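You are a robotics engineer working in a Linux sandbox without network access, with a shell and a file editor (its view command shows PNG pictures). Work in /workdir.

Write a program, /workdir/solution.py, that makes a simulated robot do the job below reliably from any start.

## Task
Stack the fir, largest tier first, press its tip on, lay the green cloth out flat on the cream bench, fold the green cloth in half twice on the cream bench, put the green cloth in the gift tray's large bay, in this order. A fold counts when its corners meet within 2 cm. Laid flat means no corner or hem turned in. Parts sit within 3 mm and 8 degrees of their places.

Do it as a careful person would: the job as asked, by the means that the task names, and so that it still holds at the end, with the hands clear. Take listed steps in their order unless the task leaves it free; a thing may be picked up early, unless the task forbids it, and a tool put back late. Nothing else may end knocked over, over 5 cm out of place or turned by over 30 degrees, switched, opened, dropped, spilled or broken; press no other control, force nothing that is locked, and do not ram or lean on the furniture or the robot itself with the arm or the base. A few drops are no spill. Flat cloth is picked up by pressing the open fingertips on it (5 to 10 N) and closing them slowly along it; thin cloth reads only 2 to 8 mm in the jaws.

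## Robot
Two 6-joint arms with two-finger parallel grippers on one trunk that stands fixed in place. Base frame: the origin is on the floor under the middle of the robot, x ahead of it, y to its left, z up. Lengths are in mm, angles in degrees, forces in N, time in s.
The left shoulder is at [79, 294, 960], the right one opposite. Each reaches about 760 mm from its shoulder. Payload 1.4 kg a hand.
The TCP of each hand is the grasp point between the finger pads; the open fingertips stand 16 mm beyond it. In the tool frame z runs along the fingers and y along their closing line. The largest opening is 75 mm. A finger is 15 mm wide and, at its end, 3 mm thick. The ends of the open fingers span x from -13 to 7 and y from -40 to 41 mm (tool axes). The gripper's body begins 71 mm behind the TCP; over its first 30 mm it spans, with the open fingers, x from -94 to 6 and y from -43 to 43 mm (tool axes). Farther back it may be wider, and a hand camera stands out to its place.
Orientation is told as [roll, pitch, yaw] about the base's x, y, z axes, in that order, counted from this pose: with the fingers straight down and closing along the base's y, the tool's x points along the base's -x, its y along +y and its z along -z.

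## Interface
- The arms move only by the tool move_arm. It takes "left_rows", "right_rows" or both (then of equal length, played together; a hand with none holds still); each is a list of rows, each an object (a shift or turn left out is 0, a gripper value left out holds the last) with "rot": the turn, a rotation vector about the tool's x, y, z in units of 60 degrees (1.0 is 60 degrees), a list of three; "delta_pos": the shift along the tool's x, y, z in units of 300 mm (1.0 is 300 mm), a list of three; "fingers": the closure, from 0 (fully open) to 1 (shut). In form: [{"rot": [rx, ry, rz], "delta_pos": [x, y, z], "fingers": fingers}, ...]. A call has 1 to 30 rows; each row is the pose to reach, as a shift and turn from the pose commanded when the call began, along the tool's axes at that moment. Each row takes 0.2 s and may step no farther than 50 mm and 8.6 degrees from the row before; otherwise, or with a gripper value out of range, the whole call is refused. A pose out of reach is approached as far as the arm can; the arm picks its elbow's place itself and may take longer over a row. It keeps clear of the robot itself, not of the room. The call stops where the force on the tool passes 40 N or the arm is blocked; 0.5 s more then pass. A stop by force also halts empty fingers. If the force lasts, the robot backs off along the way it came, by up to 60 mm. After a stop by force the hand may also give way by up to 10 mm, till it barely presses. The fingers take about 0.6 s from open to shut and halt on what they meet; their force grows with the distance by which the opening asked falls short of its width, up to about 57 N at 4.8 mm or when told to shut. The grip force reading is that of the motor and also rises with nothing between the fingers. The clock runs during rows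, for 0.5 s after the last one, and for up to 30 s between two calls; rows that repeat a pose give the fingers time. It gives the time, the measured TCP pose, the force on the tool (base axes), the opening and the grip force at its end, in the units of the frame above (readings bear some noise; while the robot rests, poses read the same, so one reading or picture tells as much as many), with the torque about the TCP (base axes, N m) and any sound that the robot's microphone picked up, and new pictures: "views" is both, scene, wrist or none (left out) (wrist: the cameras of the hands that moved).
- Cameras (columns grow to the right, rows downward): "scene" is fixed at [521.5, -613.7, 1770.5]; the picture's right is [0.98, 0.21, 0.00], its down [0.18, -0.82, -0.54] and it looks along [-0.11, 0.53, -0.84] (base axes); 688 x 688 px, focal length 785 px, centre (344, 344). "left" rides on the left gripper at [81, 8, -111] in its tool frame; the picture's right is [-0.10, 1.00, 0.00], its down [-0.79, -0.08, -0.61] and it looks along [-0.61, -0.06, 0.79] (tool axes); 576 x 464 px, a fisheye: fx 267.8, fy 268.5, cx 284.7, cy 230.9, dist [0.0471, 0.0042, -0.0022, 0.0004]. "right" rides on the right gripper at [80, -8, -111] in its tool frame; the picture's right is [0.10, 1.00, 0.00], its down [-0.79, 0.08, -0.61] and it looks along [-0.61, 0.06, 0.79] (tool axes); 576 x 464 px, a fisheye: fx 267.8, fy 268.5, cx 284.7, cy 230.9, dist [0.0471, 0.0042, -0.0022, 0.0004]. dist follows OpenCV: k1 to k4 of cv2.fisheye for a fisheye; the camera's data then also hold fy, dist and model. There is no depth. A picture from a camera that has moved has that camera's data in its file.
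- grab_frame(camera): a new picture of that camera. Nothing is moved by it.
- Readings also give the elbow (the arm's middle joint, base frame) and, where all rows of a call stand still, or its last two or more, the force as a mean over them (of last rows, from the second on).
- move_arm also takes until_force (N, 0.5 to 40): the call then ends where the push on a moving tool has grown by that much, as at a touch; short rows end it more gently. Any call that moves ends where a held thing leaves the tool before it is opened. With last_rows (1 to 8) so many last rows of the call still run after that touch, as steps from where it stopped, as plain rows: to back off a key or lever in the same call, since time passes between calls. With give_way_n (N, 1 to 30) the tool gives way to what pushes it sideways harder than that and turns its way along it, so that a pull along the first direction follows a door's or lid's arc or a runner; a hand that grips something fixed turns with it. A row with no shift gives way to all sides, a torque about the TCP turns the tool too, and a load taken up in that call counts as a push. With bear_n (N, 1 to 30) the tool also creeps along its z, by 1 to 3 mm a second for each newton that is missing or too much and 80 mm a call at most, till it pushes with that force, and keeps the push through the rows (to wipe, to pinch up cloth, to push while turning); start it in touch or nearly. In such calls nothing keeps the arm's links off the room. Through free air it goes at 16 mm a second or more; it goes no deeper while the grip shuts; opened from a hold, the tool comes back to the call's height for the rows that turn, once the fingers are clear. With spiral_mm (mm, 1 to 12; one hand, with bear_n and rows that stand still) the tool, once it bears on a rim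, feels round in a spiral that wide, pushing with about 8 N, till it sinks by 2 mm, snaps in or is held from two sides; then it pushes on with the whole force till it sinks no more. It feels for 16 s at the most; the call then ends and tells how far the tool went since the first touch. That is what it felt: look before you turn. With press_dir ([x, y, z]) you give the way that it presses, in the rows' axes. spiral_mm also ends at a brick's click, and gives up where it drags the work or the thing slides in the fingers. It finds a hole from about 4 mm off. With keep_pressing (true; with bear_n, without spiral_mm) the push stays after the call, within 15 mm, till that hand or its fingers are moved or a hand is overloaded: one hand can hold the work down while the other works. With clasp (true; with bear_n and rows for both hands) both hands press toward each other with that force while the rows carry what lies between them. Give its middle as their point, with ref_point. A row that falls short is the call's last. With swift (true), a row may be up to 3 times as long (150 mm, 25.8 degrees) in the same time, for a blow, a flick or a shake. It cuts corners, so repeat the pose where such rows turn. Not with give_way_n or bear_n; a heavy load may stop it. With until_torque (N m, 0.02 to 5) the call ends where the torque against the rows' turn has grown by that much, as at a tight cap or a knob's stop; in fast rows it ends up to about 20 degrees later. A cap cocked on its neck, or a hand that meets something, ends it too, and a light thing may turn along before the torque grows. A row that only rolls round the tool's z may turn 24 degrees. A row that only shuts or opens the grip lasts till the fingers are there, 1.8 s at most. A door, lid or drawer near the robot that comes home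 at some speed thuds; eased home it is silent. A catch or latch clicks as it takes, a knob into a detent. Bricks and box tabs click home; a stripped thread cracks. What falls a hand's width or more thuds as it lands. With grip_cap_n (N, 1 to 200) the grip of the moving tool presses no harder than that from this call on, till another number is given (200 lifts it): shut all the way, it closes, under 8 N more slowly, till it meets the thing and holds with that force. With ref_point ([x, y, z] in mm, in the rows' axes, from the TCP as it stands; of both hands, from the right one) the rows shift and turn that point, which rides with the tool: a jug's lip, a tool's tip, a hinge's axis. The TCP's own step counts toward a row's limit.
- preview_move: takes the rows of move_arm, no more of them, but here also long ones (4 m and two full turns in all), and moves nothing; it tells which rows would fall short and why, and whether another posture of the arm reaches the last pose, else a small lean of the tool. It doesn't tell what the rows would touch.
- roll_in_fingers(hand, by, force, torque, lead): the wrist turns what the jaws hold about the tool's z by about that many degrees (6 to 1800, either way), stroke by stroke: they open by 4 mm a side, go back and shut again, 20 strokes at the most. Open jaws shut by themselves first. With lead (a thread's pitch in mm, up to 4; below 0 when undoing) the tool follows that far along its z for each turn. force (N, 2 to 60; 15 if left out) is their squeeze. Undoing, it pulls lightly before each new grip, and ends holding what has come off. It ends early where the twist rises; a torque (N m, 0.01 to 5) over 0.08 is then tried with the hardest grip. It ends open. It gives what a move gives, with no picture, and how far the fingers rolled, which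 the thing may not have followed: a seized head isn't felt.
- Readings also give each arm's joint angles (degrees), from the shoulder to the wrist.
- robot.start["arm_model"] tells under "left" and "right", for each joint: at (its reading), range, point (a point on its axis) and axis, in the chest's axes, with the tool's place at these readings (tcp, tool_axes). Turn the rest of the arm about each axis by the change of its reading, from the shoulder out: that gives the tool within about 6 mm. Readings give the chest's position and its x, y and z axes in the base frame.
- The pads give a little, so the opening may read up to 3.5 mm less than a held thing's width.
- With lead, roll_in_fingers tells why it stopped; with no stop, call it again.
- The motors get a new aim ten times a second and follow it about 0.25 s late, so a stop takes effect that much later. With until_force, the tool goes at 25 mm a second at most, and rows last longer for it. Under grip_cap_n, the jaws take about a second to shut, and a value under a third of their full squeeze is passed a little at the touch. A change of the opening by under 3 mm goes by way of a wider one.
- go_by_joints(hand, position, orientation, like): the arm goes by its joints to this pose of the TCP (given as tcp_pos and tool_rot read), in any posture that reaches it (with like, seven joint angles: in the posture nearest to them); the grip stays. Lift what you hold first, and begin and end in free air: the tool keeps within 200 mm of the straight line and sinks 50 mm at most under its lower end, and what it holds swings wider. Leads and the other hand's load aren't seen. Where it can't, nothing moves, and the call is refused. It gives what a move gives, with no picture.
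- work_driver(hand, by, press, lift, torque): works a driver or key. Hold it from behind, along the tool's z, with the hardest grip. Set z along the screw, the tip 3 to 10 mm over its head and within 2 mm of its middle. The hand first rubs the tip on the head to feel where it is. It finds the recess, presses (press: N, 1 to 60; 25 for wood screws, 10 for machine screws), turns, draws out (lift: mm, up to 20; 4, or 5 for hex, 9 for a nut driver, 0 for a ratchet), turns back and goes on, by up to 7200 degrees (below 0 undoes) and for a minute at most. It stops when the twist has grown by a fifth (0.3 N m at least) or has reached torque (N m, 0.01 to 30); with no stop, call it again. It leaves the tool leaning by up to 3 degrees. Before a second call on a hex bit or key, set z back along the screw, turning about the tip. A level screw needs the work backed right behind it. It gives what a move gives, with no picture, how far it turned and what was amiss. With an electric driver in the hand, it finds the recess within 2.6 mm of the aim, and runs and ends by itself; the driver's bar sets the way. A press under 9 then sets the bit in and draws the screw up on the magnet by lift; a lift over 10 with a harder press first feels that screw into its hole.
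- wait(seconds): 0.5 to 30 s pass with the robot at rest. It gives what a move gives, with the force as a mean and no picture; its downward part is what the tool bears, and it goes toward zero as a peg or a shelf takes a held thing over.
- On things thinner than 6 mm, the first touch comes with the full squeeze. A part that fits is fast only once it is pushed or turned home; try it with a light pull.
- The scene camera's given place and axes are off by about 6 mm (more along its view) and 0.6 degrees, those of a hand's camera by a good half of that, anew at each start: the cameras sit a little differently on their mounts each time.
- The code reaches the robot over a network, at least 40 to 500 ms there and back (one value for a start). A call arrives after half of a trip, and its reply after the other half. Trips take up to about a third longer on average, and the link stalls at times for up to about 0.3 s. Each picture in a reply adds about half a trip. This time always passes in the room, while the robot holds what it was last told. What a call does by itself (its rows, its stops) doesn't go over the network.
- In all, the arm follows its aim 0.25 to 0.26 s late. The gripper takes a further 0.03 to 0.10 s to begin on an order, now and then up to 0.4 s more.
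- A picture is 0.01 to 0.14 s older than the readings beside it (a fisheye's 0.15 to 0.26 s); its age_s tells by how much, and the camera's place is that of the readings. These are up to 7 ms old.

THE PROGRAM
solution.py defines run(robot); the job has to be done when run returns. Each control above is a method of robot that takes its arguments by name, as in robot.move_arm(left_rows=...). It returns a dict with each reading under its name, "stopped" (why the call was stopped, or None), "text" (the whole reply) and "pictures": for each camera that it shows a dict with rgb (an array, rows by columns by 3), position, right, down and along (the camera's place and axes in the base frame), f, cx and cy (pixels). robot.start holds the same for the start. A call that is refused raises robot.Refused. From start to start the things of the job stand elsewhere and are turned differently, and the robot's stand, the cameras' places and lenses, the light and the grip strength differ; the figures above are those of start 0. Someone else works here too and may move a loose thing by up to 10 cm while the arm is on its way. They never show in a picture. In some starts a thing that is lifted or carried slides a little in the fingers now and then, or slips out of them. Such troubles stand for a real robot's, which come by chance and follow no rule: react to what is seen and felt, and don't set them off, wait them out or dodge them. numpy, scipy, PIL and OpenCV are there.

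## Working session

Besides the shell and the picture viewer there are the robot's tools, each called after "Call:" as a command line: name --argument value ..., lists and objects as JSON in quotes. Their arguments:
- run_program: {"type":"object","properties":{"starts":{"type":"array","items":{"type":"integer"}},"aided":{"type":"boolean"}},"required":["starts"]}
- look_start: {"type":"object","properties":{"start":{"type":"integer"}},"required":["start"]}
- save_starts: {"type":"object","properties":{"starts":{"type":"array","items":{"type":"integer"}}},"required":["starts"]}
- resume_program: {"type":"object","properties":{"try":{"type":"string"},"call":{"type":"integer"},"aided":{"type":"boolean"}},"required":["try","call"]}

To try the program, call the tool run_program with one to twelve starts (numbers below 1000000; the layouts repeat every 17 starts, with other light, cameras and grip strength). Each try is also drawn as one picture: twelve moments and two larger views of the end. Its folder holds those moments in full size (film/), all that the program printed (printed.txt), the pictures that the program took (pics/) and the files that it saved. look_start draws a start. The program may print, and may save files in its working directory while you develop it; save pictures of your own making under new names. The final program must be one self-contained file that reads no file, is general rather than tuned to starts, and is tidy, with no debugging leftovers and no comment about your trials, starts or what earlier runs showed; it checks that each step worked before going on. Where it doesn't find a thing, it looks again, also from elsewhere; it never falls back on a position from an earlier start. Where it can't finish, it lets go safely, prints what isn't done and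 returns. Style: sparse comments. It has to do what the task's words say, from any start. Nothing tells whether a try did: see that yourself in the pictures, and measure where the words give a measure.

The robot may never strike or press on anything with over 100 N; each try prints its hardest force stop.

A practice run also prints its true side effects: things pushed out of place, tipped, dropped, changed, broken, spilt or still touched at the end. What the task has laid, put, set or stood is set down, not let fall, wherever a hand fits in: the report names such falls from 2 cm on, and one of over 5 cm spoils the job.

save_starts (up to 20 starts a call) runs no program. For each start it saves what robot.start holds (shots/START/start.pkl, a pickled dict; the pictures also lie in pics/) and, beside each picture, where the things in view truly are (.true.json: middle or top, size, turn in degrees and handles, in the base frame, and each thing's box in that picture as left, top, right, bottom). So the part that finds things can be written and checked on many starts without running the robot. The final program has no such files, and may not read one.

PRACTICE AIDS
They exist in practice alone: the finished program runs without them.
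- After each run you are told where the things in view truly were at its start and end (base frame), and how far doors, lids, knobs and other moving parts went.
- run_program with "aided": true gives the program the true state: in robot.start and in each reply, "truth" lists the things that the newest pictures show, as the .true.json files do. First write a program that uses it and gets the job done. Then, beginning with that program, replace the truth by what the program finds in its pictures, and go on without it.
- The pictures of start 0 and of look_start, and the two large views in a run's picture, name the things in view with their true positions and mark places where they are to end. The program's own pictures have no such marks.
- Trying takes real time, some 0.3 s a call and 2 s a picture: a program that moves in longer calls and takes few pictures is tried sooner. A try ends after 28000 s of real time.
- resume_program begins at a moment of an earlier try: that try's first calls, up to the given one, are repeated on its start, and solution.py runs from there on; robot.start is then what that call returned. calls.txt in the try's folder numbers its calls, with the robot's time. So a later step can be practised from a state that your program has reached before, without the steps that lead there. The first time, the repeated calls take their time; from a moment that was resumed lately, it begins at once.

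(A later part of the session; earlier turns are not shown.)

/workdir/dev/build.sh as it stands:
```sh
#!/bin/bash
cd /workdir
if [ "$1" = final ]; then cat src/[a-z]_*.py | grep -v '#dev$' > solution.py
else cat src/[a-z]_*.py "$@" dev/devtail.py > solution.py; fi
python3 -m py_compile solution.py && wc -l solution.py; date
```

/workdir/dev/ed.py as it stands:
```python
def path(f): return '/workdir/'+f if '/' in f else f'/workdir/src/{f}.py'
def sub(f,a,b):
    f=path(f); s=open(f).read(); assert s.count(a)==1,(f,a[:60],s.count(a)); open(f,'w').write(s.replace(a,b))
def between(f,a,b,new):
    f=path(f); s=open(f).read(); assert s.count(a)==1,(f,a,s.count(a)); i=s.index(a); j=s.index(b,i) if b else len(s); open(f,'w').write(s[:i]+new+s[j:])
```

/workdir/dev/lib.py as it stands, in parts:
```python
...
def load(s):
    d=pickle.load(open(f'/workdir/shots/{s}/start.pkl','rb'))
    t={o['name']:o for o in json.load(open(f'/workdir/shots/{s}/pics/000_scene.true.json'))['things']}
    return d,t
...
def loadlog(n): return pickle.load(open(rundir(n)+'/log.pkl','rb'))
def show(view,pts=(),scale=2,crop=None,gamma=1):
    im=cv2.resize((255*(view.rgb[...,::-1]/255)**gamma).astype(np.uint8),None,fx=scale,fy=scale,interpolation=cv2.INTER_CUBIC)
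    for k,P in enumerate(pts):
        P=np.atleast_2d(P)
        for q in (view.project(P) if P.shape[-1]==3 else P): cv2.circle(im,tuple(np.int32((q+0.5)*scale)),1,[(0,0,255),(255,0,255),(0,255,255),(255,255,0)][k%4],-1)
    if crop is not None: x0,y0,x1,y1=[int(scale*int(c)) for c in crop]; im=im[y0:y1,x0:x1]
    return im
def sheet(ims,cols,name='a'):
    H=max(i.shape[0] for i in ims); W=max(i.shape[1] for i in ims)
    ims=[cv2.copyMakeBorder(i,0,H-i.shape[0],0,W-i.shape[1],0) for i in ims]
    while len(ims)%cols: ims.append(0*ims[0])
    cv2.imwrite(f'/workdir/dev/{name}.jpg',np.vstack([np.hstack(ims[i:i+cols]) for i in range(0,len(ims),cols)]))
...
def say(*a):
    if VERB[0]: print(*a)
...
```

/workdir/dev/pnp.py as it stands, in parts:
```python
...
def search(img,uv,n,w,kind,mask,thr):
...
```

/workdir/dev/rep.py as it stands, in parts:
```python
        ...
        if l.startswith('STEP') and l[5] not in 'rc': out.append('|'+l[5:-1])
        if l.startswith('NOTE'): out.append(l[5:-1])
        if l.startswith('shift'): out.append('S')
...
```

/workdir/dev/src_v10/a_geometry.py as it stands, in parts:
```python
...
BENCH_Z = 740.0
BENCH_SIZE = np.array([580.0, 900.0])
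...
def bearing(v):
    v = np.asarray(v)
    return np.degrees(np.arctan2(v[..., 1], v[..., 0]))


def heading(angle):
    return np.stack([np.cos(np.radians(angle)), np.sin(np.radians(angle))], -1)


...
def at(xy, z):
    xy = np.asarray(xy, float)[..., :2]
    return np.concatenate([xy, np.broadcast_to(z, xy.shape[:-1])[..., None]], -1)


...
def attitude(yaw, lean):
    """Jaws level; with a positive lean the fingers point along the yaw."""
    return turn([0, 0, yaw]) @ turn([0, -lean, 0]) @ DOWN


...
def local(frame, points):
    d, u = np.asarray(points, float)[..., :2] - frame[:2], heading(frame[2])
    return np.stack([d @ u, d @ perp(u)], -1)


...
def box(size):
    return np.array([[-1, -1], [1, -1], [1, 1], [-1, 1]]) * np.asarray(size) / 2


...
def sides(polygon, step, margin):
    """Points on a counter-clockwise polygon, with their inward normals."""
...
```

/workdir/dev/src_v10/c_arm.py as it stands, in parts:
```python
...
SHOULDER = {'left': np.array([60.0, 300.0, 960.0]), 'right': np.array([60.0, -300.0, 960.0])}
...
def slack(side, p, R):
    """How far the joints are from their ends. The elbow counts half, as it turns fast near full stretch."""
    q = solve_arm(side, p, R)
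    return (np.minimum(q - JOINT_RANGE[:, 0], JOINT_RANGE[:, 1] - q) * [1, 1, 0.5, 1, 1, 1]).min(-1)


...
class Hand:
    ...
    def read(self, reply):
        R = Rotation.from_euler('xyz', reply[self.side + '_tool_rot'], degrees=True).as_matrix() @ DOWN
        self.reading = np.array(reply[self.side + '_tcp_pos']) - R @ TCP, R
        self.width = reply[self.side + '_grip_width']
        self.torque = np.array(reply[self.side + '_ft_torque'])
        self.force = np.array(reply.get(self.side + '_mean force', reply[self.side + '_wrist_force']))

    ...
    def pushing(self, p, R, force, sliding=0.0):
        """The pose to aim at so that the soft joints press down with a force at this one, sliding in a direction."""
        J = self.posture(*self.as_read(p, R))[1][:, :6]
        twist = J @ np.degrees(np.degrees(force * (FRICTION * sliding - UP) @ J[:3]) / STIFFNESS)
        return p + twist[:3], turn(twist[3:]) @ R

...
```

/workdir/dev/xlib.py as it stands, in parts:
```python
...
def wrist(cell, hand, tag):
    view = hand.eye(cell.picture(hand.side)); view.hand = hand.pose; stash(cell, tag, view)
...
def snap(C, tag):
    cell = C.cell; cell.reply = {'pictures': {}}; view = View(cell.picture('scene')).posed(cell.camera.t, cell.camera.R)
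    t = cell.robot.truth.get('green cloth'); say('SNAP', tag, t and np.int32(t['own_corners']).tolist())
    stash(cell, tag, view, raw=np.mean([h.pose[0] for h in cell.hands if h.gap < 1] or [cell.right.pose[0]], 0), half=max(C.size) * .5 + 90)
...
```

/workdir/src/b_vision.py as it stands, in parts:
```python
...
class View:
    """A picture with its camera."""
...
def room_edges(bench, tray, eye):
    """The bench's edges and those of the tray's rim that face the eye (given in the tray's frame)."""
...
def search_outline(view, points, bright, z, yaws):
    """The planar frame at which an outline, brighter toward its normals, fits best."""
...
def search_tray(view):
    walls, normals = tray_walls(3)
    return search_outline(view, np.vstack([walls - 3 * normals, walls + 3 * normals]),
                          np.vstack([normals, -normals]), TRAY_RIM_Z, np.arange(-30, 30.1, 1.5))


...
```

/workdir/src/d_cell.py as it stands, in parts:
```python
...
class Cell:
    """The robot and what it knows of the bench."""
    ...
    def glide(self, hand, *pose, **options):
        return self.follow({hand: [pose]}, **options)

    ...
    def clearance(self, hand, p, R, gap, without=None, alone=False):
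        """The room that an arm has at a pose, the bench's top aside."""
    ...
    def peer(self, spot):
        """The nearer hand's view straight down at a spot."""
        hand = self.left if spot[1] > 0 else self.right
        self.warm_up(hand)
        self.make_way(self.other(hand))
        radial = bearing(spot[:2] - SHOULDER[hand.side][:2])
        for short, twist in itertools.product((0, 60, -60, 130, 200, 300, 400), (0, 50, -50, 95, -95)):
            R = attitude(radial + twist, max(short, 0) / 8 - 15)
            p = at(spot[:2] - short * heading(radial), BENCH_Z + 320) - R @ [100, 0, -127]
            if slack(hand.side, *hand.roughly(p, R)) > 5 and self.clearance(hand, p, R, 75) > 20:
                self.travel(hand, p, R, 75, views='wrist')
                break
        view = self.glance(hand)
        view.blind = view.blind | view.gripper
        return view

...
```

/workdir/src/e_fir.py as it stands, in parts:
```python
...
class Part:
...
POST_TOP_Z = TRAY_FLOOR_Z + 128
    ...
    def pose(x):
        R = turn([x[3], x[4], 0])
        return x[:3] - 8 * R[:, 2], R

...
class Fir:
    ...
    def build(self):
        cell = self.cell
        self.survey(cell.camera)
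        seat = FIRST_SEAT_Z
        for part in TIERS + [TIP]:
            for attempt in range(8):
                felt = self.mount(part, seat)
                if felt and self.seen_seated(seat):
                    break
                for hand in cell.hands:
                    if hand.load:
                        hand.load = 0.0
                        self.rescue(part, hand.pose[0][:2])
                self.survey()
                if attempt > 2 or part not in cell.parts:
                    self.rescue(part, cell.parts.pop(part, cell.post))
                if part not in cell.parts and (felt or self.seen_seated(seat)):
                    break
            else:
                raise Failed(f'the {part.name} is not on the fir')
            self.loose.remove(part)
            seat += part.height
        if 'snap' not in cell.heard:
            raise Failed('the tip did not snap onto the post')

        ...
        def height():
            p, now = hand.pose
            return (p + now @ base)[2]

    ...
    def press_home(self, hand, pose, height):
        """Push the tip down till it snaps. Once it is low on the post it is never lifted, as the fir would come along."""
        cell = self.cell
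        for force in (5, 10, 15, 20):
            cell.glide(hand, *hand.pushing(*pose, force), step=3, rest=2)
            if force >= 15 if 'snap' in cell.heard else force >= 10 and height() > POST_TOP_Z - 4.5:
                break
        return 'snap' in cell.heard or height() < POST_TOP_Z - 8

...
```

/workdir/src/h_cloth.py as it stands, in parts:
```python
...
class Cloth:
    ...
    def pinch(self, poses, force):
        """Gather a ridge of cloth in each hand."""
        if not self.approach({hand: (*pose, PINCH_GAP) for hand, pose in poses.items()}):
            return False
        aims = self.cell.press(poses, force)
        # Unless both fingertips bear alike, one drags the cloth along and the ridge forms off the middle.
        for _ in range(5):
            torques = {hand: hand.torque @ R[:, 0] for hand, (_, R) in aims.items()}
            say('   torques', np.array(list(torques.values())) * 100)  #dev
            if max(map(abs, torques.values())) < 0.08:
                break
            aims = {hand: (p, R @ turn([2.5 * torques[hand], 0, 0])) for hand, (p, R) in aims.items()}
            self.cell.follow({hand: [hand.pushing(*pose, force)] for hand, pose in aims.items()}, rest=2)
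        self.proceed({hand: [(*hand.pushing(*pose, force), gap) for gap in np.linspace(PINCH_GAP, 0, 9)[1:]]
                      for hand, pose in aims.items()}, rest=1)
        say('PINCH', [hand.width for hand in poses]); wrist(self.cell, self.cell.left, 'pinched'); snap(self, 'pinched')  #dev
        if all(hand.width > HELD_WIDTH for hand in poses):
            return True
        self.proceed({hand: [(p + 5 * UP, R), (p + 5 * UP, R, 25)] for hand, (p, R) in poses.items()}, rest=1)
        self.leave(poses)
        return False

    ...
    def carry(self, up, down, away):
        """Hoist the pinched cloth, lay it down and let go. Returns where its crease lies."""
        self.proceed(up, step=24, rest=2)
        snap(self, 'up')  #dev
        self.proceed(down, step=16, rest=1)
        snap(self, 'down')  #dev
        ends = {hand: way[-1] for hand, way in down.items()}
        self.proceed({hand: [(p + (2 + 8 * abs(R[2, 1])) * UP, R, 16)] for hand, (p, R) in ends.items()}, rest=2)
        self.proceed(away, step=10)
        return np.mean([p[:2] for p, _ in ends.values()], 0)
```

```bash
cd /workdir/dev; python3 - <<'E'
from ed import *
between('e_fir',"        cell = self.cell\n        for force in (5, 10, 15, 20):","        return 'snap' in cell.heard or","""        cell, (p, R) = self.cell, pose
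        for force in range(5, 41, 5):
            snapped = 'snap' in cell.heard
            cell.glide(hand, *hand.pushing(p, R, force), step=3, rest=2)
            if snapped or force >= 10 and height() > POST_TOP_Z - 4.5 and 'snap' not in cell.heard:
                break
            p = p + (pose[0] - hand.pose[0]) * [0.7, 0.7, 0]
""")
sub('d_cell',"R = attitude(radial + twist, max(short, 0) / 8 - 15)","R = attitude(radial + twist, bearing([320, short * heading(twist)[0]]) - 16)")
E
cat > t19.py <<'E'
from lib import *
d,t=load(0)
class Rb: start=d
cell=Cell(Rb); cell.bench=np.array([557,-95,0.]); cell.tray=np.array([482,-390,0.]); cell.post=np.array([367,-340.])
for spot in ([532,-390],[532,-480],[532,-240],[482,-290],[432,-390],[432,-240],[420,200],[420,20],[420,-20],[600,0],[700,100],[250,100],[200,300],[750,-100]):
    spot=np.array(spot,float); hand=cell.left if spot[1]>0 else cell.right; radial=bearing(spot-SHOULDER[hand.side][:2])
    for short, twist in itertools.product((0, 60, -60, 130, 200, 300, 400), (0, 50, -50, 95, -95)):
        R = attitude(radial + twist, bearing([320, short * heading(twist)[0]]) - 16)
        p = at(spot[:2] - short * heading(radial), BENCH_Z + 320) - R @ [100, 0, -127]
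        if slack(hand.side, p, R) > 5 and cell.clearance(hand, p, R, 75,alone=True) > 20: print(spot,short,twist,round(float(slack(hand.side,p,R)))); break
    else: print(spot,'none')
E
python3 t19.py; cd ..; for d in runs/037_start*; do grep -h -A2 "^   off" $d/say.txt | tail -0; done; python3 - <<'E'
# height of tip at each press step relative to post top
import glob,re
for d in sorted(glob.glob('/workdir/runs/03[4567]_*')):
    s=open(d+'/say.txt').read()
    if 'snap' not in s: continue
    s=s[:s.index("'snap'")]; held=re.findall(r'held \[(.*?)\]',s)[-1].split(); L=s[s.rindex('   off'):].split('\n')[1:]
    print(d[-2:],[round(float(re.search(r'\[(.*?)\]',l).group(1).split()[2])-873-4.6,1) for l in L],end=' ')
E
```

```text
[ 532. -390.] 60 95 8
[ 532. -480.] 130 -95 14
[ 532. -240.] 60 95 9
[ 482. -290.] 0 95 8
[ 432. -390.] 0 95 13
[ 432. -240.] 0 95 13
[420. 200.] 0 95 13
[420.  20.] 60 95 11
[420. -20.] 60 95 11
[600.   0.] 200 95 9
[700. 100.] 300 0 5
[250. 100.] 0 95 18
[200. 300.] 0 0 10
[ 750. -100.] 300 95 9
23 [-4.5, -7.2, -10.5] 28 [-4.2, -7.1, -9.4, -11.3, -13.7] 32 [-3.4, -7.2, -10.8] 40 [-5.0, -8.8, -12.3] 41 [-3.9, -7.1, -9.0, -13.0] 42 [-4.6, -7.7, -10.0, -12.7] 43 [-4.8, -7.6, -11.9] 44 [-6.2, -7.4, -9.6, -12.9, -14.8] 45 [-4.3, -6.8, -9.1, -11.1, -13.2] 46 [-4.2, -7.5, -11.0] 47 [-5.5, -7.1, -9.1, -10.9, -14.1] 48 [-4.7, -7.4, -9.4, -13.0] 48 [-4.8, -6.9, -9.5, -12.7] 52 [-4.0, -7.3, -8.4, -10.6, -12.2] 42 [-4.6, -7.5, -9.8, -12.3] 45 [-3.7, -7.6, -9.4, -10.7, -13.9] 49 [-4.6, -7.5, -10.7, -13.5] 50 [6.2, -3.5, -7.9, -10.2, -12.0] 51 [-5.5, -8.4, -10.5, -13.4] 52 [-4.8, -7.8, -8.7, -10.9, -13.0] 53 [-4.8, -7.4, -9.1, -12.1, -14.1] 54 [-5.3, -7.3, -9.4, -11.7, -14.7] 55 [-2.8, -7.1, -9.9] 57 [-4.6, -8.3, -11.2, -13.4] 59 [-4.6, -7.7, -9.3, -11.9]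 60 [-5.1, -7.5, -9.9, -13.3] 61 [-6.0, -8.6, -10.8, -12.5] 62 [-4.6, -7.3, -9.2, -11.9] 63 [-3.8, -7.7, -10.5] 64 [-5.3, -7.9, -10.4, -13.1] 65 [-4.5, -7.3, -9.8, -12.5] 
```

```bash
cd /workdir; python3 - <<'E'
import sys; sys.path.insert(0,'dev')
from ed import *
sub('h_cloth',"; wrist(self.cell, self.cell.left, 'pinched'); snap(self, 'pinched')  #dev","  #dev")
sub('h_cloth',"        snap(self, 'up')  #dev\n","")
sub('h_cloth',"        snap(self, 'down')  #dev\n","")
E
dev/build.sh dev/xlib.py; rm -rf dev/src_v11; cp -r src dev/src_v11; df -h . | tail -1; du -sh runs
```

```text
2306 solution.py
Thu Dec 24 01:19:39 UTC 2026
/dev/vda        252G   15G   67G  18% /
14G	runs
```

Call:
run_program --starts '[58,66,67,68,69,70,71,72,74,76,77,78]' --aided true

```text
start 58: the program ran to its end; ended at 619 s after 281 calls; force stops 0; side effects: none; picture: runs/041_start58/film.png
truly, at the start (base frame, mm): largest fir tier middle [641.0, -30.0, 748.0], turned -56.0 degrees; large fir tier middle [544.0, 17.0, 748.0], turned 99.0 degrees; middle fir tier middle [354.0, -75.0, 748.0], turned 154.0 degrees; small fir tier middle [446.0, 55.0, 748.0], turned 50.0 degrees; smallest fir tier middle [513.0, -57.0, 748.0], turned 66.0 degrees; fir tip middle [325.0, 54.0, 755.0], turned -18.0 degrees; green cloth middle [519.0, 316.0, 742.0], its own corners [[353.0, 448.0, 741.0], [595.0, 290.0, 742.0], [705.0, 203.0, 741.0], [567.0, 345.0, 741.0]], 65% lying open; cream bench top [557.0, 55.0, 740.0], turned -90.0 degrees; gift tray's large bay top [532.0, -240.0, 745.0], turned -90.0 degrees; fir tree foot middle [367.0, -190.0, 809.0], turned -90.0 degrees; gift tray middle [482.0, -240.0, 755.0], turned -90.0 degrees
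truly, at the end (base frame, mm): largest fir tier middle [367.0, -193.0, 787.0], turned -26.0 degrees; large fir tier middle [367.0, -193.0, 804.0], turned 56.0 degrees; middle fir tier middle [367.0, -193.0, 821.0], turned 146.0 degrees; small fir tier middle [367.0, -193.0, 838.0], turned -154.0 degrees; smallest fir tier middle [367.0, -193.0, 855.0], turned 16.0 degrees; fir tip middle [367.0, -192.0, 880.0], turned -66.0 degrees; green cloth middle [544.0, -235.0, 749.0], its own corners [[473.0, -143.0, 746.0], [471.0, -147.0, 746.0], [477.0, -138.0, 747.0], [475.0, -156.0, 749.0]], 27% lying open; cream bench top [557.0, 55.0, 740.0], turned -90.0 degrees; gift tray's large bay top [532.0, -240.0, 745.0], turned -90.0 degrees; fir tree foot middle [367.0, -192.0, 809.0], turned -90.0 degrees; gift tray middle [482.0, -240.0, 755.0], turned -90.0 degrees

start 66: the program ran to its end; ended at 605 s after 282 calls; force stops 0; side effects: none; picture: runs/041_start66/film.png
truly, at the start (base frame, mm): largest fir tier middle [401.0, -59.0, 748.0], turned -110.0 degrees; large fir tier middle [649.0, 43.0, 748.0], turned -144.0 degrees; middle fir tier middle [311.0, -34.0, 748.0], turned 90.0 degrees; small fir tier middle [550.0, 18.0, 748.0], turned -8.0 degrees; smallest fir tier middle [448.0, 33.0, 748.0], turned 122.0 degrees; fir tip middle [616.0, -72.0, 755.0], turned -136.0 degrees; green cloth middle [543.0, 252.0, 742.0], its own corners [[352.0, 344.0, 741.0], [623.0, 245.0, 742.0], [750.0, 185.0, 741.0], [583.0, 292.0, 741.0]], 65% lying open; cream bench top [557.0, 55.0, 740.0], turned -90.0 degrees; gift tray's large bay top [532.0, -240.0, 745.0], turned -90.0 degrees; fir tree foot middle [367.0, -190.0, 809.0], turned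 -90.0 degrees; gift tray middle [482.0, -240.0, 755.0], turned -90.0 degrees
truly, at the end (base frame, mm): largest fir tier middle [367.0, -190.0, 787.0], turned -96.0 degrees; large fir tier middle [367.0, -190.0, 804.0], turned 125.0 degrees; middle fir tier middle [367.0, -190.0, 821.0], turned 81.0 degrees; small fir tier middle [367.0, -190.0, 838.0], turned 16.0 degrees; smallest fir tier middle [367.0, -190.0, 855.0], turned 72.0 degrees; fir tip middle [367.0, -191.0, 880.0], turned 167.0 degrees; green cloth middle [546.0, -237.0, 748.0], its own corners [[475.0, -145.0, 746.0], [475.0, -148.0, 747.0], [474.0, -148.0, 748.0], [471.0, -157.0, 749.0]], 27% lying open; cream bench top [557.0, 55.0, 740.0], turned -90.0 degrees; gift tray's large bay top [532.0, -240.0, 745.0], turned -90.0 degrees; fir tree foot middle [367.0, -191.0, 809.0], turned -90.0 degrees; gift tray middle [482.0, -240.0, 755.0], turned -90.0 degrees

start 67: the program ran to its end; ended at 532 s after 251 calls; force stops 0; side effects: none; picture: runs/041_start67/film.png
truly, at the start (base frame, mm): largest fir tier middle [330.0, -145.0, 748.0], turned 59.0 degrees; large fir tier middle [505.0, -100.0, 748.0], turned -123.0 degrees; middle fir tier middle [244.0, -79.0, 748.0], turned -62.0 degrees; small fir tier middle [335.0, -59.0, 748.0], turned 7.0 degrees; smallest fir tier middle [427.0, -69.0, 748.0], turned -146.0 degrees; fir tip middle [202.0, -183.0, 755.0], turned -64.0 degrees; green cloth middle [446.0, 168.0, 742.0], its own corners [[269.0, 287.0, 741.0], [523.0, 149.0, 742.0], [640.0, 70.0, 741.0], [491.0, 201.0, 741.0]], 64% lying open; cream bench top [457.0, -45.0, 740.0], turned -90.0 degrees; gift tray's large bay top [432.0, -340.0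, 745.0], turned -90.0 degrees; fir tree foot middle [267.0, -290.0, 809.0], turned -90.0 degrees; gift tray middle [382.0, -340.0, 755.0], turned -90.0 degrees
truly, at the end (base frame, mm): largest fir tier middle [267.0, -291.0, 787.0], turned 33.0 degrees; large fir tier middle [267.0, -291.0, 804.0], turned 165.0 degrees; middle fir tier middle [267.0, -291.0, 821.0], turned -89.0 degrees; small fir tier middle [267.0, -291.0, 838.0], turned -42.0 degrees; smallest fir tier middle [266.0, -291.0, 855.0], turned 156.0 degrees; fir tip middle [267.0, -291.0, 879.0], turned -40.0 degrees; green cloth middle [448.0, -338.0, 749.0], its own corners [[380.0, -243.0, 746.0], [378.0, -246.0, 746.0], [377.0, -249.0, 747.0], [379.0, -256.0, 748.0]], 26% lying open; cream bench top [457.0, -45.0, 740.0], turned -90.0 degrees; gift tray's large bay top [432.0, -340.0, 745.0], turned -90.0 degrees; fir tree foot middle [267.0, -291.0, 809.0], turned -90.0 degrees; gift tray middle [382.0, -340.0, 755.0], turned -90.0 degrees

start 68: the program ran to its end; ended at 645 s after 269 calls; force stops 0; side effects: none; picture: runs/041_start68/film.png
truly, at the start (base frame, mm): largest fir tier middle [271.0, 13.0, 748.0], turned 148.0 degrees; large fir tier middle [526.0, -23.0, 748.0], turned -95.0 degrees; middle fir tier middle [359.0, 57.0, 748.0], turned -61.0 degrees; small fir tier middle [607.0, -57.0, 748.0], turned -74.0 degrees; smallest fir tier middle [395.0, -84.0, 748.0], turned -167.0 degrees; fir tip middle [454.0, -74.0, 755.0], turned 111.0 degrees; green cloth middle [484.0, 314.0, 742.0], its own corners [[339.0, 469.0, 741.0], [555.0, 278.0, 742.0], [652.0, 175.0, 741.0], [537.0, 334.0, 741.0]], 65% lying open; cream bench top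 [507.0, 55.0, 740.0], turned -90.0 degrees; gift tray's large bay top [482.0, -240.0, 745.0], turned -90.0 degrees; fir tree foot middle [317.0, -190.0, 809.0], turned -90.0 degrees; gift tray middle [432.0, -240.0, 755.0], turned -90.0 degrees
truly, at the end (base frame, mm): largest fir tier middle [318.0, -191.0, 787.0], turned 107.0 degrees; large fir tier middle [318.0, -191.0, 804.0], turned -152.0 degrees; middle fir tier middle [318.0, -191.0, 821.0], turned -117.0 degrees; small fir tier middle [318.0, -191.0, 838.0], turned -124.0 degrees; smallest fir tier middle [318.0, -191.0, 855.0], turned 158.0 degrees; fir tip middle [318.0, -191.0, 880.0], turned 85.0 degrees; green cloth middle [485.0, -235.0, 749.0], its own corners [[411.0, -146.0, 746.0], [406.0, -151.0, 746.0], [411.0, -145.0, 747.0], [411.0, -160.0, 750.0]], 27% lying open; cream bench top [507.0, 55.0, 740.0], turned -90.0 degrees; gift tray's large bay top [482.0, -240.0, 745.0], turned -90.0 degrees; fir tree foot middle [318.0, -191.0, 809.0], turned -90.0 degrees; gift tray middle [432.0, -240.0, 755.0], turned -90.0 degrees

start 69: the program ran to its end; ended at 527 s after 250 calls; force stops 0; side effects: none; picture: runs/041_start69/film.png
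truly, at the start (base frame, mm): largest fir tier middle [375.0, -70.0, 748.0], turned -91.0 degrees; large fir tier middle [572.0, -104.0, 748.0], turned 12.0 degrees; middle fir tier middle [238.0, -157.0, 748.0], turned -81.0 degrees; small fir tier middle [218.0, -70.0, 748.0], turned -119.0 degrees; smallest fir tier middle [432.0, -144.0, 748.0], turned -145.0 degrees; fir tip middle [357.0, -156.0, 755.0], turned 7.0 degrees; green cloth middle [472.0, 143.0, 742.0], its own corners [[288.0, 251.0, 741.0], [550.0, 129.0, 742.0], [672.0, 55.0, 741.0], [516.0, 178.0, 741.0]], 65% lying open; cream bench top [457.0, -45.0, 740.0], turned -90.0 degrees; gift tray's large bay top [432.0, -340.0, 745.0], turned -90.0 degrees; fir tree foot middle [267.0, -290.0, 809.0], turned -90.0 degrees; gift tray middle [382.0, -340.0, 755.0], turned -90.0 degrees
truly, at the end (base frame, mm): largest fir tier middle [268.0, -291.0, 787.0], turned -137.0 degrees; large fir tier middle [268.0, -291.0, 804.0], turned -68.0 degrees; middle fir tier middle [268.0, -291.0, 821.0], turned -89.0 degrees; small fir tier middle [268.0, -291.0, 838.0], turned -104.0 degrees; smallest fir tier middle [268.0, -291.0, 855.0], turned 149.0 degrees; fir tip middle [268.0, -290.0, 879.0], turned -18.0 degrees; green cloth middle [444.0, -338.0, 749.0], its own corners [[370.0, -251.0, 746.0], [368.0, -253.0, 746.0], [369.0, -253.0, 747.0], [369.0, -260.0, 749.0]], 26% lying open; cream bench top [457.0, -45.0, 740.0], turned -90.0 degrees; gift tray's large bay top [432.0, -340.0, 745.0], turned -90.0 degrees; fir tree foot middle [268.0, -290.0, 809.0], turned -90.0 degrees; gift tray middle [382.0, -340.0, 755.0], turned -90.0 degrees

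start 70: the program ran to its end; ended at 12 s after 7 calls; force stops 0; side effects: none; picture: runs/041_start70/film.png
truly, at the start (base frame, mm): largest fir tier middle [478.0, -87.0, 748.0], turned 127.0 degrees; large fir tier middle [691.0, -71.0, 748.0], turned -129.0 degrees; middle fir tier middle [393.0, -137.0, 748.0], turned 168.0 degrees; small fir tier middle [556.0, -177.0, 748.0], turned -100.0 degrees; smallest fir tier middle [566.0, -78.0, 748.0], turned 65.0 degrees; fir tip middle [331.0, -121.0, 755.0], turned -26.0 degrees; green cloth middle [519.0, 178.0, 742.0], its own corners [[338.0, 290.0, 741.0], [597.0, 162.0, 742.0], [717.0, 88.0, 741.0], [563.0, 213.0, 741.0]], 65% lying open; cream bench top [557.0, -45.0, 740.0], turned -90.0 degrees; gift tray's large bay top [532.0, -340.0, 745.0], turned -90.0 degrees; fir tree foot middle [367.0, -290.0, 809.0], turned -90.0 degrees; gift tray middle [482.0, -340.0, 755.0], turned -90.0 degrees
truly, at the end (base frame, mm): largest fir tier middle [478.0, -87.0, 748.0], turned 127.0 degrees; large fir tier middle [691.0, -71.0, 748.0], turned -129.0 degrees; middle fir tier middle [393.0, -137.0, 748.0], turned 168.0 degrees; small fir tier middle [556.0, -177.0, 748.0], turned -100.0 degrees; smallest fir tier middle [566.0, -78.0, 748.0], turned 65.0 degrees; fir tip middle [331.0, -121.0, 755.0], turned -26.0 degrees; green cloth middle [519.0, 178.0, 742.0], its own corners [[338.0, 290.0, 741.0], [597.0, 162.0, 742.0], [717.0, 88.0, 741.0], [563.0, 213.0, 741.0]], 65% lying open; cream bench top [557.0, -45.0, 740.0], turned -90.0 degrees; gift tray's large bay top [532.0, -340.0, 745.0], turned -90.0 degrees; fir tree foot middle [367.0, -290.0, 809.0], turned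 -90.0 degrees; gift tray middle [482.0, -340.0, 755.0], turned -90.0 degrees
Stopped, since the bench and the tray were not found. Not done: find the bench, stack the fir and press its tip on, lay the cloth flat, fold it once, fold it again, put it in the large bay.

start 71: the program ran to its end; ended at 587 s after 256 calls; force stops 0; side effects: none; picture: runs/041_start71/film.png
truly, at the start (base frame, mm): largest fir tier middle [432.0, -137.0, 748.0], turned -89.0 degrees; large fir tier middle [564.0, -148.0, 748.0], turned -126.0 degrees; middle fir tier middle [327.0, -132.0, 748.0], turned 52.0 degrees; small fir tier middle [583.0, -225.0, 748.0], turned -55.0 degrees; smallest fir tier middle [685.0, -131.0, 748.0], turned 111.0 degrees; fir tip middle [463.0, -201.0, 755.0], turned -3.0 degrees; green cloth middle [538.0, 130.0, 742.0], its own corners [[334.0, 189.0, 741.0], [617.0, 135.0, 742.0], [753.0, 97.0, 741.0], [573.0, 173.0, 741.0]], 65% lying open; cream bench top [557.0, -95.0, 740.0], turned -90.0 degrees; gift tray's large bay top [532.0, -390.0, 745.0], turned -90.0 degrees; fir tree foot middle [367.0, -340.0, 809.0], turned -90.0 degrees; gift tray middle [482.0, -390.0, 755.0], turned -90.0 degrees
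truly, at the end (base frame, mm): largest fir tier middle [367.0, -341.0, 787.0], turned -133.0 degrees; large fir tier middle [367.0, -341.0, 804.0], turned 159.0 degrees; middle fir tier middle [367.0, -341.0, 821.0], turned 21.0 degrees; small fir tier middle [367.0, -341.0, 838.0], turned -120.0 degrees; smallest fir tier middle [367.0, -341.0, 855.0], turned 9.0 degrees; fir tip middle [367.0, -341.0, 879.0], turned -35.0 degrees; green cloth middle [547.0, -393.0, 748.0], its own corners [[477.0, -298.0, 746.0], [477.0, -302.0, 747.0], [481.0, -301.0, 748.0], [478.0, -310.0, 749.0]], 26% lying open; cream bench top [557.0, -95.0, 740.0], turned -90.0 degrees; gift tray's large bay top [532.0, -390.0, 745.0], turned -90.0 degrees; fir tree foot middle [367.0, -341.0, 809.0], turned -90.0 degrees; gift tray middle [482.0, -390.0, 755.0], turned -90.0 degrees

start 72: the program ran to its end; ended at 628 s after 275 calls; force stops 0; side effects: none; picture: runs/041_start72/film.png
truly, at the start (base frame, mm): largest fir tier middle [334.0, -164.0, 748.0], turned -70.0 degrees; large fir tier middle [597.0, -58.0, 748.0], turned 154.0 degrees; middle fir tier middle [245.0, -145.0, 748.0], turned 63.0 degrees; small fir tier middle [486.0, -80.0, 748.0], turned 93.0 degrees; smallest fir tier middle [414.0, -61.0, 748.0], turned -105.0 degrees; fir tip middle [256.0, -76.0, 755.0], turned 159.0 degrees; green cloth middle [432.0, 202.0, 742.0], its own corners [[277.0, 347.0, 741.0], [506.0, 171.0, 742.0], [609.0, 76.0, 741.0], [483.0, 227.0, 741.0]], 65% lying open; cream bench top [457.0, -45.0, 740.0], turned -90.0 degrees; gift tray's large bay top [432.0, -340.0, 745.0], turned -90.0 degrees; fir tree foot middle [267.0, -290.0, 809.0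], turned -90.0 degrees; gift tray middle [382.0, -340.0, 755.0], turned -90.0 degrees
truly, at the end (base frame, mm): largest fir tier middle [266.0, -292.0, 787.0], turned -105.0 degrees; large fir tier middle [266.0, -292.0, 804.0], turned 76.0 degrees; middle fir tier middle [266.0, -292.0, 821.0], turned 113.0 degrees; small fir tier middle [266.0, -292.0, 838.0], turned 17.0 degrees; smallest fir tier middle [266.0, -291.0, 855.0], turned -157.0 degrees; fir tip middle [266.0, -292.0, 880.0], turned 120.0 degrees; green cloth middle [448.0, -343.0, 748.0], its own corners [[384.0, -246.0, 746.0], [380.0, -251.0, 746.0], [379.0, -252.0, 747.0], [377.0, -260.0, 749.0]], 26% lying open; cream bench top [457.0, -45.0, 740.0], turned -90.0 degrees; gift tray's large bay top [432.0, -340.0, 745.0], turned -90.0 degrees; fir tree foot middle [266.0, -292.0, 809.0], turned -90.0 degrees; gift tray middle [382.0, -340.0, 755.0], turned -90.0 degrees

start 74: the program ran to its end; ended at 603 s after 253 calls; force stops 0; side effects: none; picture: runs/041_start74/film.png
truly, at the start (base frame, mm): largest fir tier middle [322.0, -98.0, 748.0], turned 154.0 degrees; large fir tier middle [421.0, -122.0, 748.0], turned -50.0 degrees; middle fir tier middle [262.0, -177.0, 748.0], turned -172.0 degrees; small fir tier middle [394.0, -227.0, 748.0], turned 60.0 degrees; smallest fir tier middle [479.0, -220.0, 748.0], turned 55.0 degrees; fir tip middle [537.0, -111.0, 755.0], turned -38.0 degrees; green cloth middle [386.0, 126.0, 742.0], its own corners [[197.0, 222.0, 741.0], [466.0, 116.0, 742.0], [591.0, 53.0, 741.0], [427.0, 164.0, 741.0]], 65% lying open; cream bench top [457.0, -95.0, 740.0], turned -90.0 degrees; gift tray's large bay top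 [432.0, -390.0, 745.0], turned -90.0 degrees; fir tree foot middle [267.0, -340.0, 809.0], turned -90.0 degrees; gift tray middle [382.0, -390.0, 755.0], turned -90.0 degrees
truly, at the end (base frame, mm): largest fir tier middle [266.0, -339.0, 787.0], turned 106.0 degrees; large fir tier middle [266.0, -340.0, 804.0], turned -108.0 degrees; middle fir tier middle [266.0, -340.0, 821.0], turned 160.0 degrees; small fir tier middle [266.0, -340.0, 838.0], turned 36.0 degrees; smallest fir tier middle [266.0, -339.0, 855.0], turned -8.0 degrees; fir tip middle [266.0, -340.0, 879.0], turned -129.0 degrees; green cloth middle [439.0, -370.0, 749.0], its own corners [[358.0, -279.0, 761.0], [355.0, -279.0, 762.0], [362.0, -308.0, 748.0], [365.0, -311.0, 751.0]], 27% lying open; cream bench top [457.0, -95.0, 740.0], turned -90.0 degrees; gift tray's large bay top [432.0, -390.0, 745.0], turned -90.0 degrees; fir tree foot middle [266.0, -340.0, 809.0], turned -89.0 degrees; gift tray middle [382.0, -390.0, 755.0], turned -90.0 degrees

start 76: the program ran to its end; ended at 554 s after 237 calls; force stops 0; side effects: none; picture: runs/041_start76/film.png
truly, at the start (base frame, mm): largest fir tier middle [301.0, -116.0, 748.0], turned -109.0 degrees; large fir tier middle [508.0, -49.0, 748.0], turned 95.0 degrees; middle fir tier middle [414.0, -72.0, 748.0], turned 128.0 degrees; small fir tier middle [339.0, 7.0, 748.0], turned 163.0 degrees; smallest fir tier middle [234.0, -13.0, 748.0], turned -100.0 degrees; fir tip middle [421.0, -3.0, 755.0], turned -134.0 degrees; green cloth middle [438.0, 216.0, 742.0], its own corners [[271.0, 347.0, 741.0], [514.0, 191.0, 742.0], [626.0, 105.0, 741.0], [486.0, 245.0, 741.0]], 65% lying open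; cream bench top [457.0, 5.0, 740.0], turned -90.0 degrees; gift tray's large bay top [432.0, -290.0, 745.0], turned -90.0 degrees; fir tree foot middle [267.0, -240.0, 809.0], turned -90.0 degrees; gift tray middle [382.0, -290.0, 755.0], turned -90.0 degrees
truly, at the end (base frame, mm): largest fir tier middle [269.0, -241.0, 787.0], turned -121.0 degrees; large fir tier middle [269.0, -241.0, 804.0], turned -119.0 degrees; middle fir tier middle [268.0, -241.0, 821.0], turned 112.0 degrees; small fir tier middle [268.0, -241.0, 838.0], turned 110.0 degrees; smallest fir tier middle [268.0, -242.0, 855.0], turned -52.0 degrees; fir tip middle [268.0, -242.0, 879.0], turned 164.0 degrees; green cloth middle [447.0, -292.0, 749.0], its own corners [[376.0, -202.0, 746.0], [371.0, -204.0, 746.0], [371.0, -205.0, 747.0], [374.0, -211.0, 749.0]], 26% lying open; cream bench top [457.0, 5.0, 740.0], turned -90.0 degrees; gift tray's large bay top [432.0, -290.0, 745.0], turned -90.0 degrees; fir tree foot middle [268.0, -242.0, 809.0], turned -89.0 degrees; gift tray middle [382.0, -290.0, 755.0], turned -90.0 degrees

start 77: the program ran to its end; ended at 589 s after 261 calls; force stops 0; side effects: none; picture: runs/041_start77/film.png
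truly, at the start (base frame, mm): largest fir tier middle [274.0, -114.0, 748.0], turned -19.0 degrees; large fir tier middle [567.0, -85.0, 748.0], turned 95.0 degrees; middle fir tier middle [229.0, 69.0, 748.0], turned -93.0 degrees; small fir tier middle [452.0, -54.0, 748.0], turned 97.0 degrees; smallest fir tier middle [372.0, -100.0, 748.0], turned 77.0 degrees; fir tip middle [452.0, 3.0, 755.0], turned 105.0 degrees; green cloth middle [462.0, 218.0, 742.0], its own corners [[297.0, 351.0, 741.0], [538.0, 192.0, 742.0], [648.0, 104.0, 741.0], [511.0, 246.0, 741.0]], 65% lying open; cream bench top [507.0, 5.0, 740.0], turned -90.0 degrees; gift tray's large bay top [482.0, -290.0, 745.0], turned -90.0 degrees; fir tree foot middle [317.0, -240.0, 809.0], turned -90.0 degrees; gift tray middle [432.0, -290.0, 755.0], turned -90.0 degrees
truly, at the end (base frame, mm): largest fir tier middle [316.0, -241.0, 787.0], turned -43.0 degrees; large fir tier middle [316.0, -241.0, 804.0], turned 37.0 degrees; middle fir tier middle [316.0, -241.0, 821.0], turned -24.0 degrees; small fir tier middle [316.0, -241.0, 838.0], turned -152.0 degrees; smallest fir tier middle [317.0, -241.0, 855.0], turned 48.0 degrees; fir tip middle [317.0, -241.0, 880.0], turned 39.0 degrees; green cloth middle [493.0, -292.0, 749.0], its own corners [[421.0, -201.0, 746.0], [418.0, -205.0, 746.0], [417.0, -203.0, 747.0], [422.0, -216.0, 751.0]], 28% lying open; cream bench top [507.0, 5.0, 740.0], turned -90.0 degrees; gift tray's large bay top [482.0, -290.0, 745.0], turned -90.0 degrees; fir tree foot middle [317.0, -241.0, 809.0], turned -90.0 degrees; gift tray middle [432.0, -290.0, 755.0], turned -90.0 degrees

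start 78: the program ran to its end; ended at 624 s after 276 calls; force stops 0; side effects: none; picture: runs/041_start78/film.png
truly, at the start (base frame, mm): largest fir tier middle [305.0, -36.0, 748.0], turned -11.0 degrees; large fir tier middle [604.0, 63.0, 748.0], turned 107.0 degrees; middle fir tier middle [206.0, 28.0, 748.0], turned -92.0 degrees; small fir tier middle [394.0, 55.0, 748.0], turned -117.0 degrees; smallest fir tier middle [381.0, -61.0, 748.0], turned 118.0 degrees; fir tip middle [279.0, 42.0, 755.0], turned 130.0 degrees; green cloth middle [427.0, 270.0, 742.0], its own corners [[229.0, 348.0, 741.0], [507.0, 268.0, 742.0], [638.0, 217.0, 741.0], [465.0, 310.0, 741.0]], 65% lying open; cream bench top [457.0, 55.0, 740.0], turned -90.0 degrees; gift tray's large bay top [432.0, -240.0, 745.0], turned -90.0 degrees; fir tree foot middle [267.0, -190.0, 809.0], turned -90.0 degrees; gift tray middle [382.0, -240.0, 755.0], turned -90.0 degrees
truly, at the end (base frame, mm): largest fir tier middle [268.0, -192.0, 787.0], turned -50.0 degrees; large fir tier middle [268.0, -192.0, 804.0], turned 35.0 degrees; middle fir tier middle [268.0, -192.0, 821.0], turned -19.0 degrees; small fir tier middle [268.0, -192.0, 838.0], turned 175.0 degrees; smallest fir tier middle [268.0, -192.0, 855.0], turned 92.0 degrees; fir tip middle [268.0, -192.0, 880.0], turned 94.0 degrees; green cloth middle [440.0, -235.0, 748.0], its own corners [[360.0, -149.0, 746.0], [359.0, -152.0, 746.0], [368.0, -149.0, 750.0], [364.0, -164.0, 750.0]], 26% lying open; cream bench top [457.0, 55.0, 740.0], turned -90.0 degrees; gift tray's large bay top [432.0, -240.0, 745.0], turned -90.0 degrees; fir tree foot middle [268.0, -192.0, 809.0], turned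 -90.0 degrees; gift tray middle [382.0, -240.0, 755.0], turned -90.0 degrees
```

```bash
cd /workdir/dev; sed -i "s/if l.startswith('NOTE'): out.append(l\[5:-1\])/if l.startswith('NOTE') and l[5:8] not in ('pee','bay'): out.append(l[5:-1])\n        if l.startswith(('rake','rescue')): out.append(l.split()[0].upper())/" rep.py; python3 rep.py 41 260
```

```text
58 |b [0.65] |d S [0.64] S [0.64] [0.96 z13] |d S [0.91] [1.0 z4] |f w1.9/1.9 [5,9] chk+0+3,7 |g [7,8] w1.9 <16> chk+1-2,7 |p <16> w2.6 <18> chk+2+3,18
66 |b [0.65] |d S [0.66] [0.95] |d S [0.94] [1.0 z3] |f w1.8/2.0 [4,6] chk+0+1,5 |g [4,5] w2.3 <7> chk+2+0,6 |p <10> <11> w3.0 <13> chk+1+0,5
67 |b [0.64] |d S [0.64] [0.95] |d S [0.92] [1.0 z3] |f w1.9/1.9 [2,8] chk+0+2,3 |g [4,7] w2.5 <9> chk+1+1,21 |p <11> <12> w3.4 <13> chk+0+0,4
68 |b [0.65] |d S [0.66] [0.95] |d S [0.93] [1.0 z8] |f w1.7/1.7 [8,12] chk-1+1,4 |g [8,8] w2.2 <14> chk-4+1,4 |p <13> <14> w2.8 <15> chk+6+0,9
69 |b [0.65] |d S [0.65] [0.93] |d S [0.87] [1.0 z5] |f SLIP SLIP w1.8/2.0 [2,7] chk+0+1,4 |g [3,4] w2.0 <9> chk+1+0,7 |p <9> <8> w2.6 <9> chk+2+0,4
70 
71 |b [0.65] |d S [0.66] [0.95] |d S [0.9] [1.0 z6] |f w1.9/1.9 [5,8] chk+0+4,3 |g [6,6] w2.2 <11> chk-4-1,25 |p <13> w3.8 <12> chk+8+1,6
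72 |b [0.65] |d [0.95] |d S [0.91] [1.0 z3] |f w1.9/1.9 [4,4] chk+1+4,4 |g [5,3] w2.3 <8> chk+1+0,21 |p <11> <14> w3.4 <16> chk+2-1,6
74 |b [0.65] |d S [0.65] [0.96 z13] |d S [0.89] [0.99 z13] |f w1.9/1.9 [4,7] chk-2+2,6 |g [4,7] w1.9 <24> chk+3+0,17 |p <25> <24> w1.9 <33> chk-2+3,5
76 |b [0.65] |d S [0.65] [0.93] |d S [0.86] [1.0 z4] |f w1.9/1.9 [6,6] chk+0+3,7 |g [8,6] w2.3 <8> chk+1+1,13 |p <9> w2.7 <9> chk+0-1,5
77 |b [0.65] |d S [0.66] [0.94] |d S [0.92] [1.0 z3] |f w2.0/2.0 [6,14] chk+0+4,3 |g [6,12] w2.0 <11> chk+2+1,10 |p <11> <12> w3.0 <15> chk-1+0,6
78 |b [0.65] |d S [0.65] [0.93] |d S [0.87] [1.0 z15] |f w1.8/1.9 [2,8] chk-1+0,4 |g [4,6] [3,4] w4.3 <14> chk+4+0,7 |p <14> w2.9 <16> chk+0+0,7
```

```bash
cd /workdir; cd dev; python3 an16.py 41; python3 an16.py 37; cat an16.py | head -20; cat > t20.py <<'E'
from lib import *
log=loadlog('41:70'); v=View([r['pictures']['scene'] for _,_,r in log if 'scene' in r['pictures']][1])
points, inward = sides(box(BENCH_SIZE), 4, 10)
bench = search_outline(v, np.vstack([points + k * inward for k in range(-8, 9, 2)]), np.tile(inward, (9, 1)), BENCH_Z, np.arange(-10, 10.1, 1.0))
tray=search_tray(v); print(bench,tray,v.t)
P,_=room_edges(bench,tray,local(tray,v.t))
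sheet([show(v,[P],scale=1.3)],1)
E
python3 t20.py
```

```text
41 58  -6,  3 -15,  5  -3,  6 <16> | -7,  4 -15,  6  -2,  6 <16> | dz 3.1 F 1 w2.6 |  -4,  2  -9,  6   9,  4 <18>
41 66  -4, -0  -6, -2   1, -3 < 7> | -5, -0  -5, -4   3, -7 <11> | dz 2.2 F 0 w3.0 |  -3, -0   0, -1   9, -5 <13>
41 67  -2,  2   1,  0   7,  5 < 9> | -3,  3   1, -1   9,  1 <12> | dz 1.6 F 1 w3.4 |  -3,  2   3, -1  10,  1 <13>
41 68  -7,  5 -12,  6   2,  5 <14> | -8,  4 -12,  5   3,  3 <14> | dz 3.1 F 1 w2.8 |  -5,  5  -6,  5   9,  5 <15>
41 69  -1,  3  -9,  2  -1,  2 < 9> | -2,  3  -8,  0  -0,  1 < 8> | dz 1.1 F 1 w2.6 |  -2,  2   0,  1   7,  1 < 9>
41 71  -6,  1  -7,  4   3,  0 <11> | -7,  1  -7,  3   5, -2 <13> | dz 1.0 F 2 w3.8 |  -4, -0  -1,  4   8,  1 <12>
41 72  -3,  3  -3, -1   3, -3 < 8> | -3,  4  -2, -1   7, -6 <14> | dz 1.3 F 0 w3.4 |  -5,  4   1, -1   9, -3 <16>
41 74  -1,  4  19,  6  22, 11 <24> | -1,  4  19,  5  22, 10 <24> | dz 2.3 F 1 w1.9 |   0,  3  29,  4  33,  7 <33>
41 76  -3,  6  -5, -0   3,  1 < 8> | -3,  6  -3, -2   4,  0 < 9> | dz 0.8 F 1 w2.7 |  -2,  5   1, -0   7,  3 < 9>
41 77  -5,  4  -7,  2   2,  9 <11> | -5,  4  -7, -0   3,  7 <12> | dz 2.0 F 1 w3.0 |  -4,  3  -2, -1  11,  4 <15>
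41 78  -4,  2  -9, 11   4,  7 <14> | -4,  2  -9, 10   5,  4 <14> | dz 2.2 F 1 w2.9 |  -3,  1  -2,  9  12,  4 <16>
37 53  -6,  4  -8,  2  -3,  5 < 8> | -5,  3  -6,  0  -0,  2 < 6> | dz 1.8 F 0 w3.0 |  -3,  3   0,  1   8, -0 <11>
37 55  -3,  3 -10,  1   1,  6 <12> | -4,  3 -10,  0   1,  5 <12> | dz 2.1 F 1 w2.6 |  -3,  2  -2,  1   7,  6 <11>
37 57  -1,  4   3,  1  10, -2 <13> | -1,  3   5, -2  12, -4 <15> | dz 1.0 F 0 w3.4 |  -2,  3   5,  1  11,  0 <13>
37 59  -1,  4  -7,  5   1,  9 < 9> | -2,  5  -7,  4   1,  8 < 9> | dz 1.8 F 1 w3.1 |  -2,  4  -1,  4  10,  6 <12>
37 60  -6,  3 -11,  2  -1,  4 <11> | -7,  3  -9,  1   2,  1 <11> | dz 1.6 F 0 w2.7 |  -3,  2  -1,  3   8,  2 <11>
37 61  -5,  3  -6,  4   3,  0 <10> | -6,  2  -5,  2   4, -3 <11> | dz 1.7 F 1 w3.2 |  -5,  2   0,  3   9, -1 <14>
37 62  -1,  4  -9,  5  -4,  7 <10> | -1,  4  -8,  4  -2,  5 < 9> | dz 1.0 F 1 w2.4 |  -1,  4  -1,  6   5,  5 < 7>
37 63  -3,  3 -10,  5  -0,  5 <11> | -4,  3  -8,  2   3,  0 <11> | dz 0.5 F 1 w2.5 |  -3,  3  -1,  2   8,  3 <11>
37 64  -4,  3  -8,  8  -0,  4 <11> | -5,  3  -8,  6   1,  2 <10> | dz 1.0 F 1 w3.3 |  -3,  3  -0,  8   8,  4 <11>
37 65  -4,  3  -9,  6  -1, 11 <11> | -4,  4  -8,  4  -0,  7 < 9> | dz 1.5 F 1 w2.7 |  -2,  2  -2,  4   5,  8 < 9>
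# crease grip: tip height, width, and corner offsets (packet frame: u toward crease 2, v toward crease 1) before/after
from lib import *
import re
def rel(T,frame):
    P=T[:,:2]; c=frame[:2]; u=heading(frame[2]); v=perp(u); m=P[:2].mean(0)
    u=u*np.sign((c-m)@u); v=v*np.sign((c-m)@v)
    return ' '.join('%3.0f,%3.0f'%((q-P[1])@u,(q-P[1])@v) for q in P[[0,2,3]])+' <%2.0f>'%cdist(P,P).max()
for run in sys.argv[1:]:
  for d in sorted(glob.glob(f'/workdir/runs/{int(run):03d}_*')):
    L=open(d+'/say.txt').read().split('\n'); stp=''; out=''; last=None; g=None
    for i,l in enumerate(L):
        if l.startswith('STEP'):
            stp=l[5:]
            if stp=='p': out=rel(*last)+' |'
        if l.startswith('SHEET'): fr=np.array(l[7:l.index(']')].split(),float)
        if l.startswith('TRUE'): last=np.array(eval(l[5:l.index(']]')+2])),fr
        if l.startswith('NOTE') and '=' in l and stp=='p': out+=' '+l[5:]
        if l.startswith('PINCH') and stp=='p':
            j=max(k for k in range(i) if 'shows' in L[k]); tr=[x for x in L[j:i] if x.startswith(' ') and ' r t ' in x]
            z=[float(re.findall(r'\[([^\]]*)\]',x)[0].split()[2]) for x in tr]; F=[float(re.findall(r'\[([^\]]*)\]',x)[2].split()[2]) for x in tr]
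[540. -34.   0.] [ 478. -548.    0.] [ 533.8  728.1 1594.6]
```

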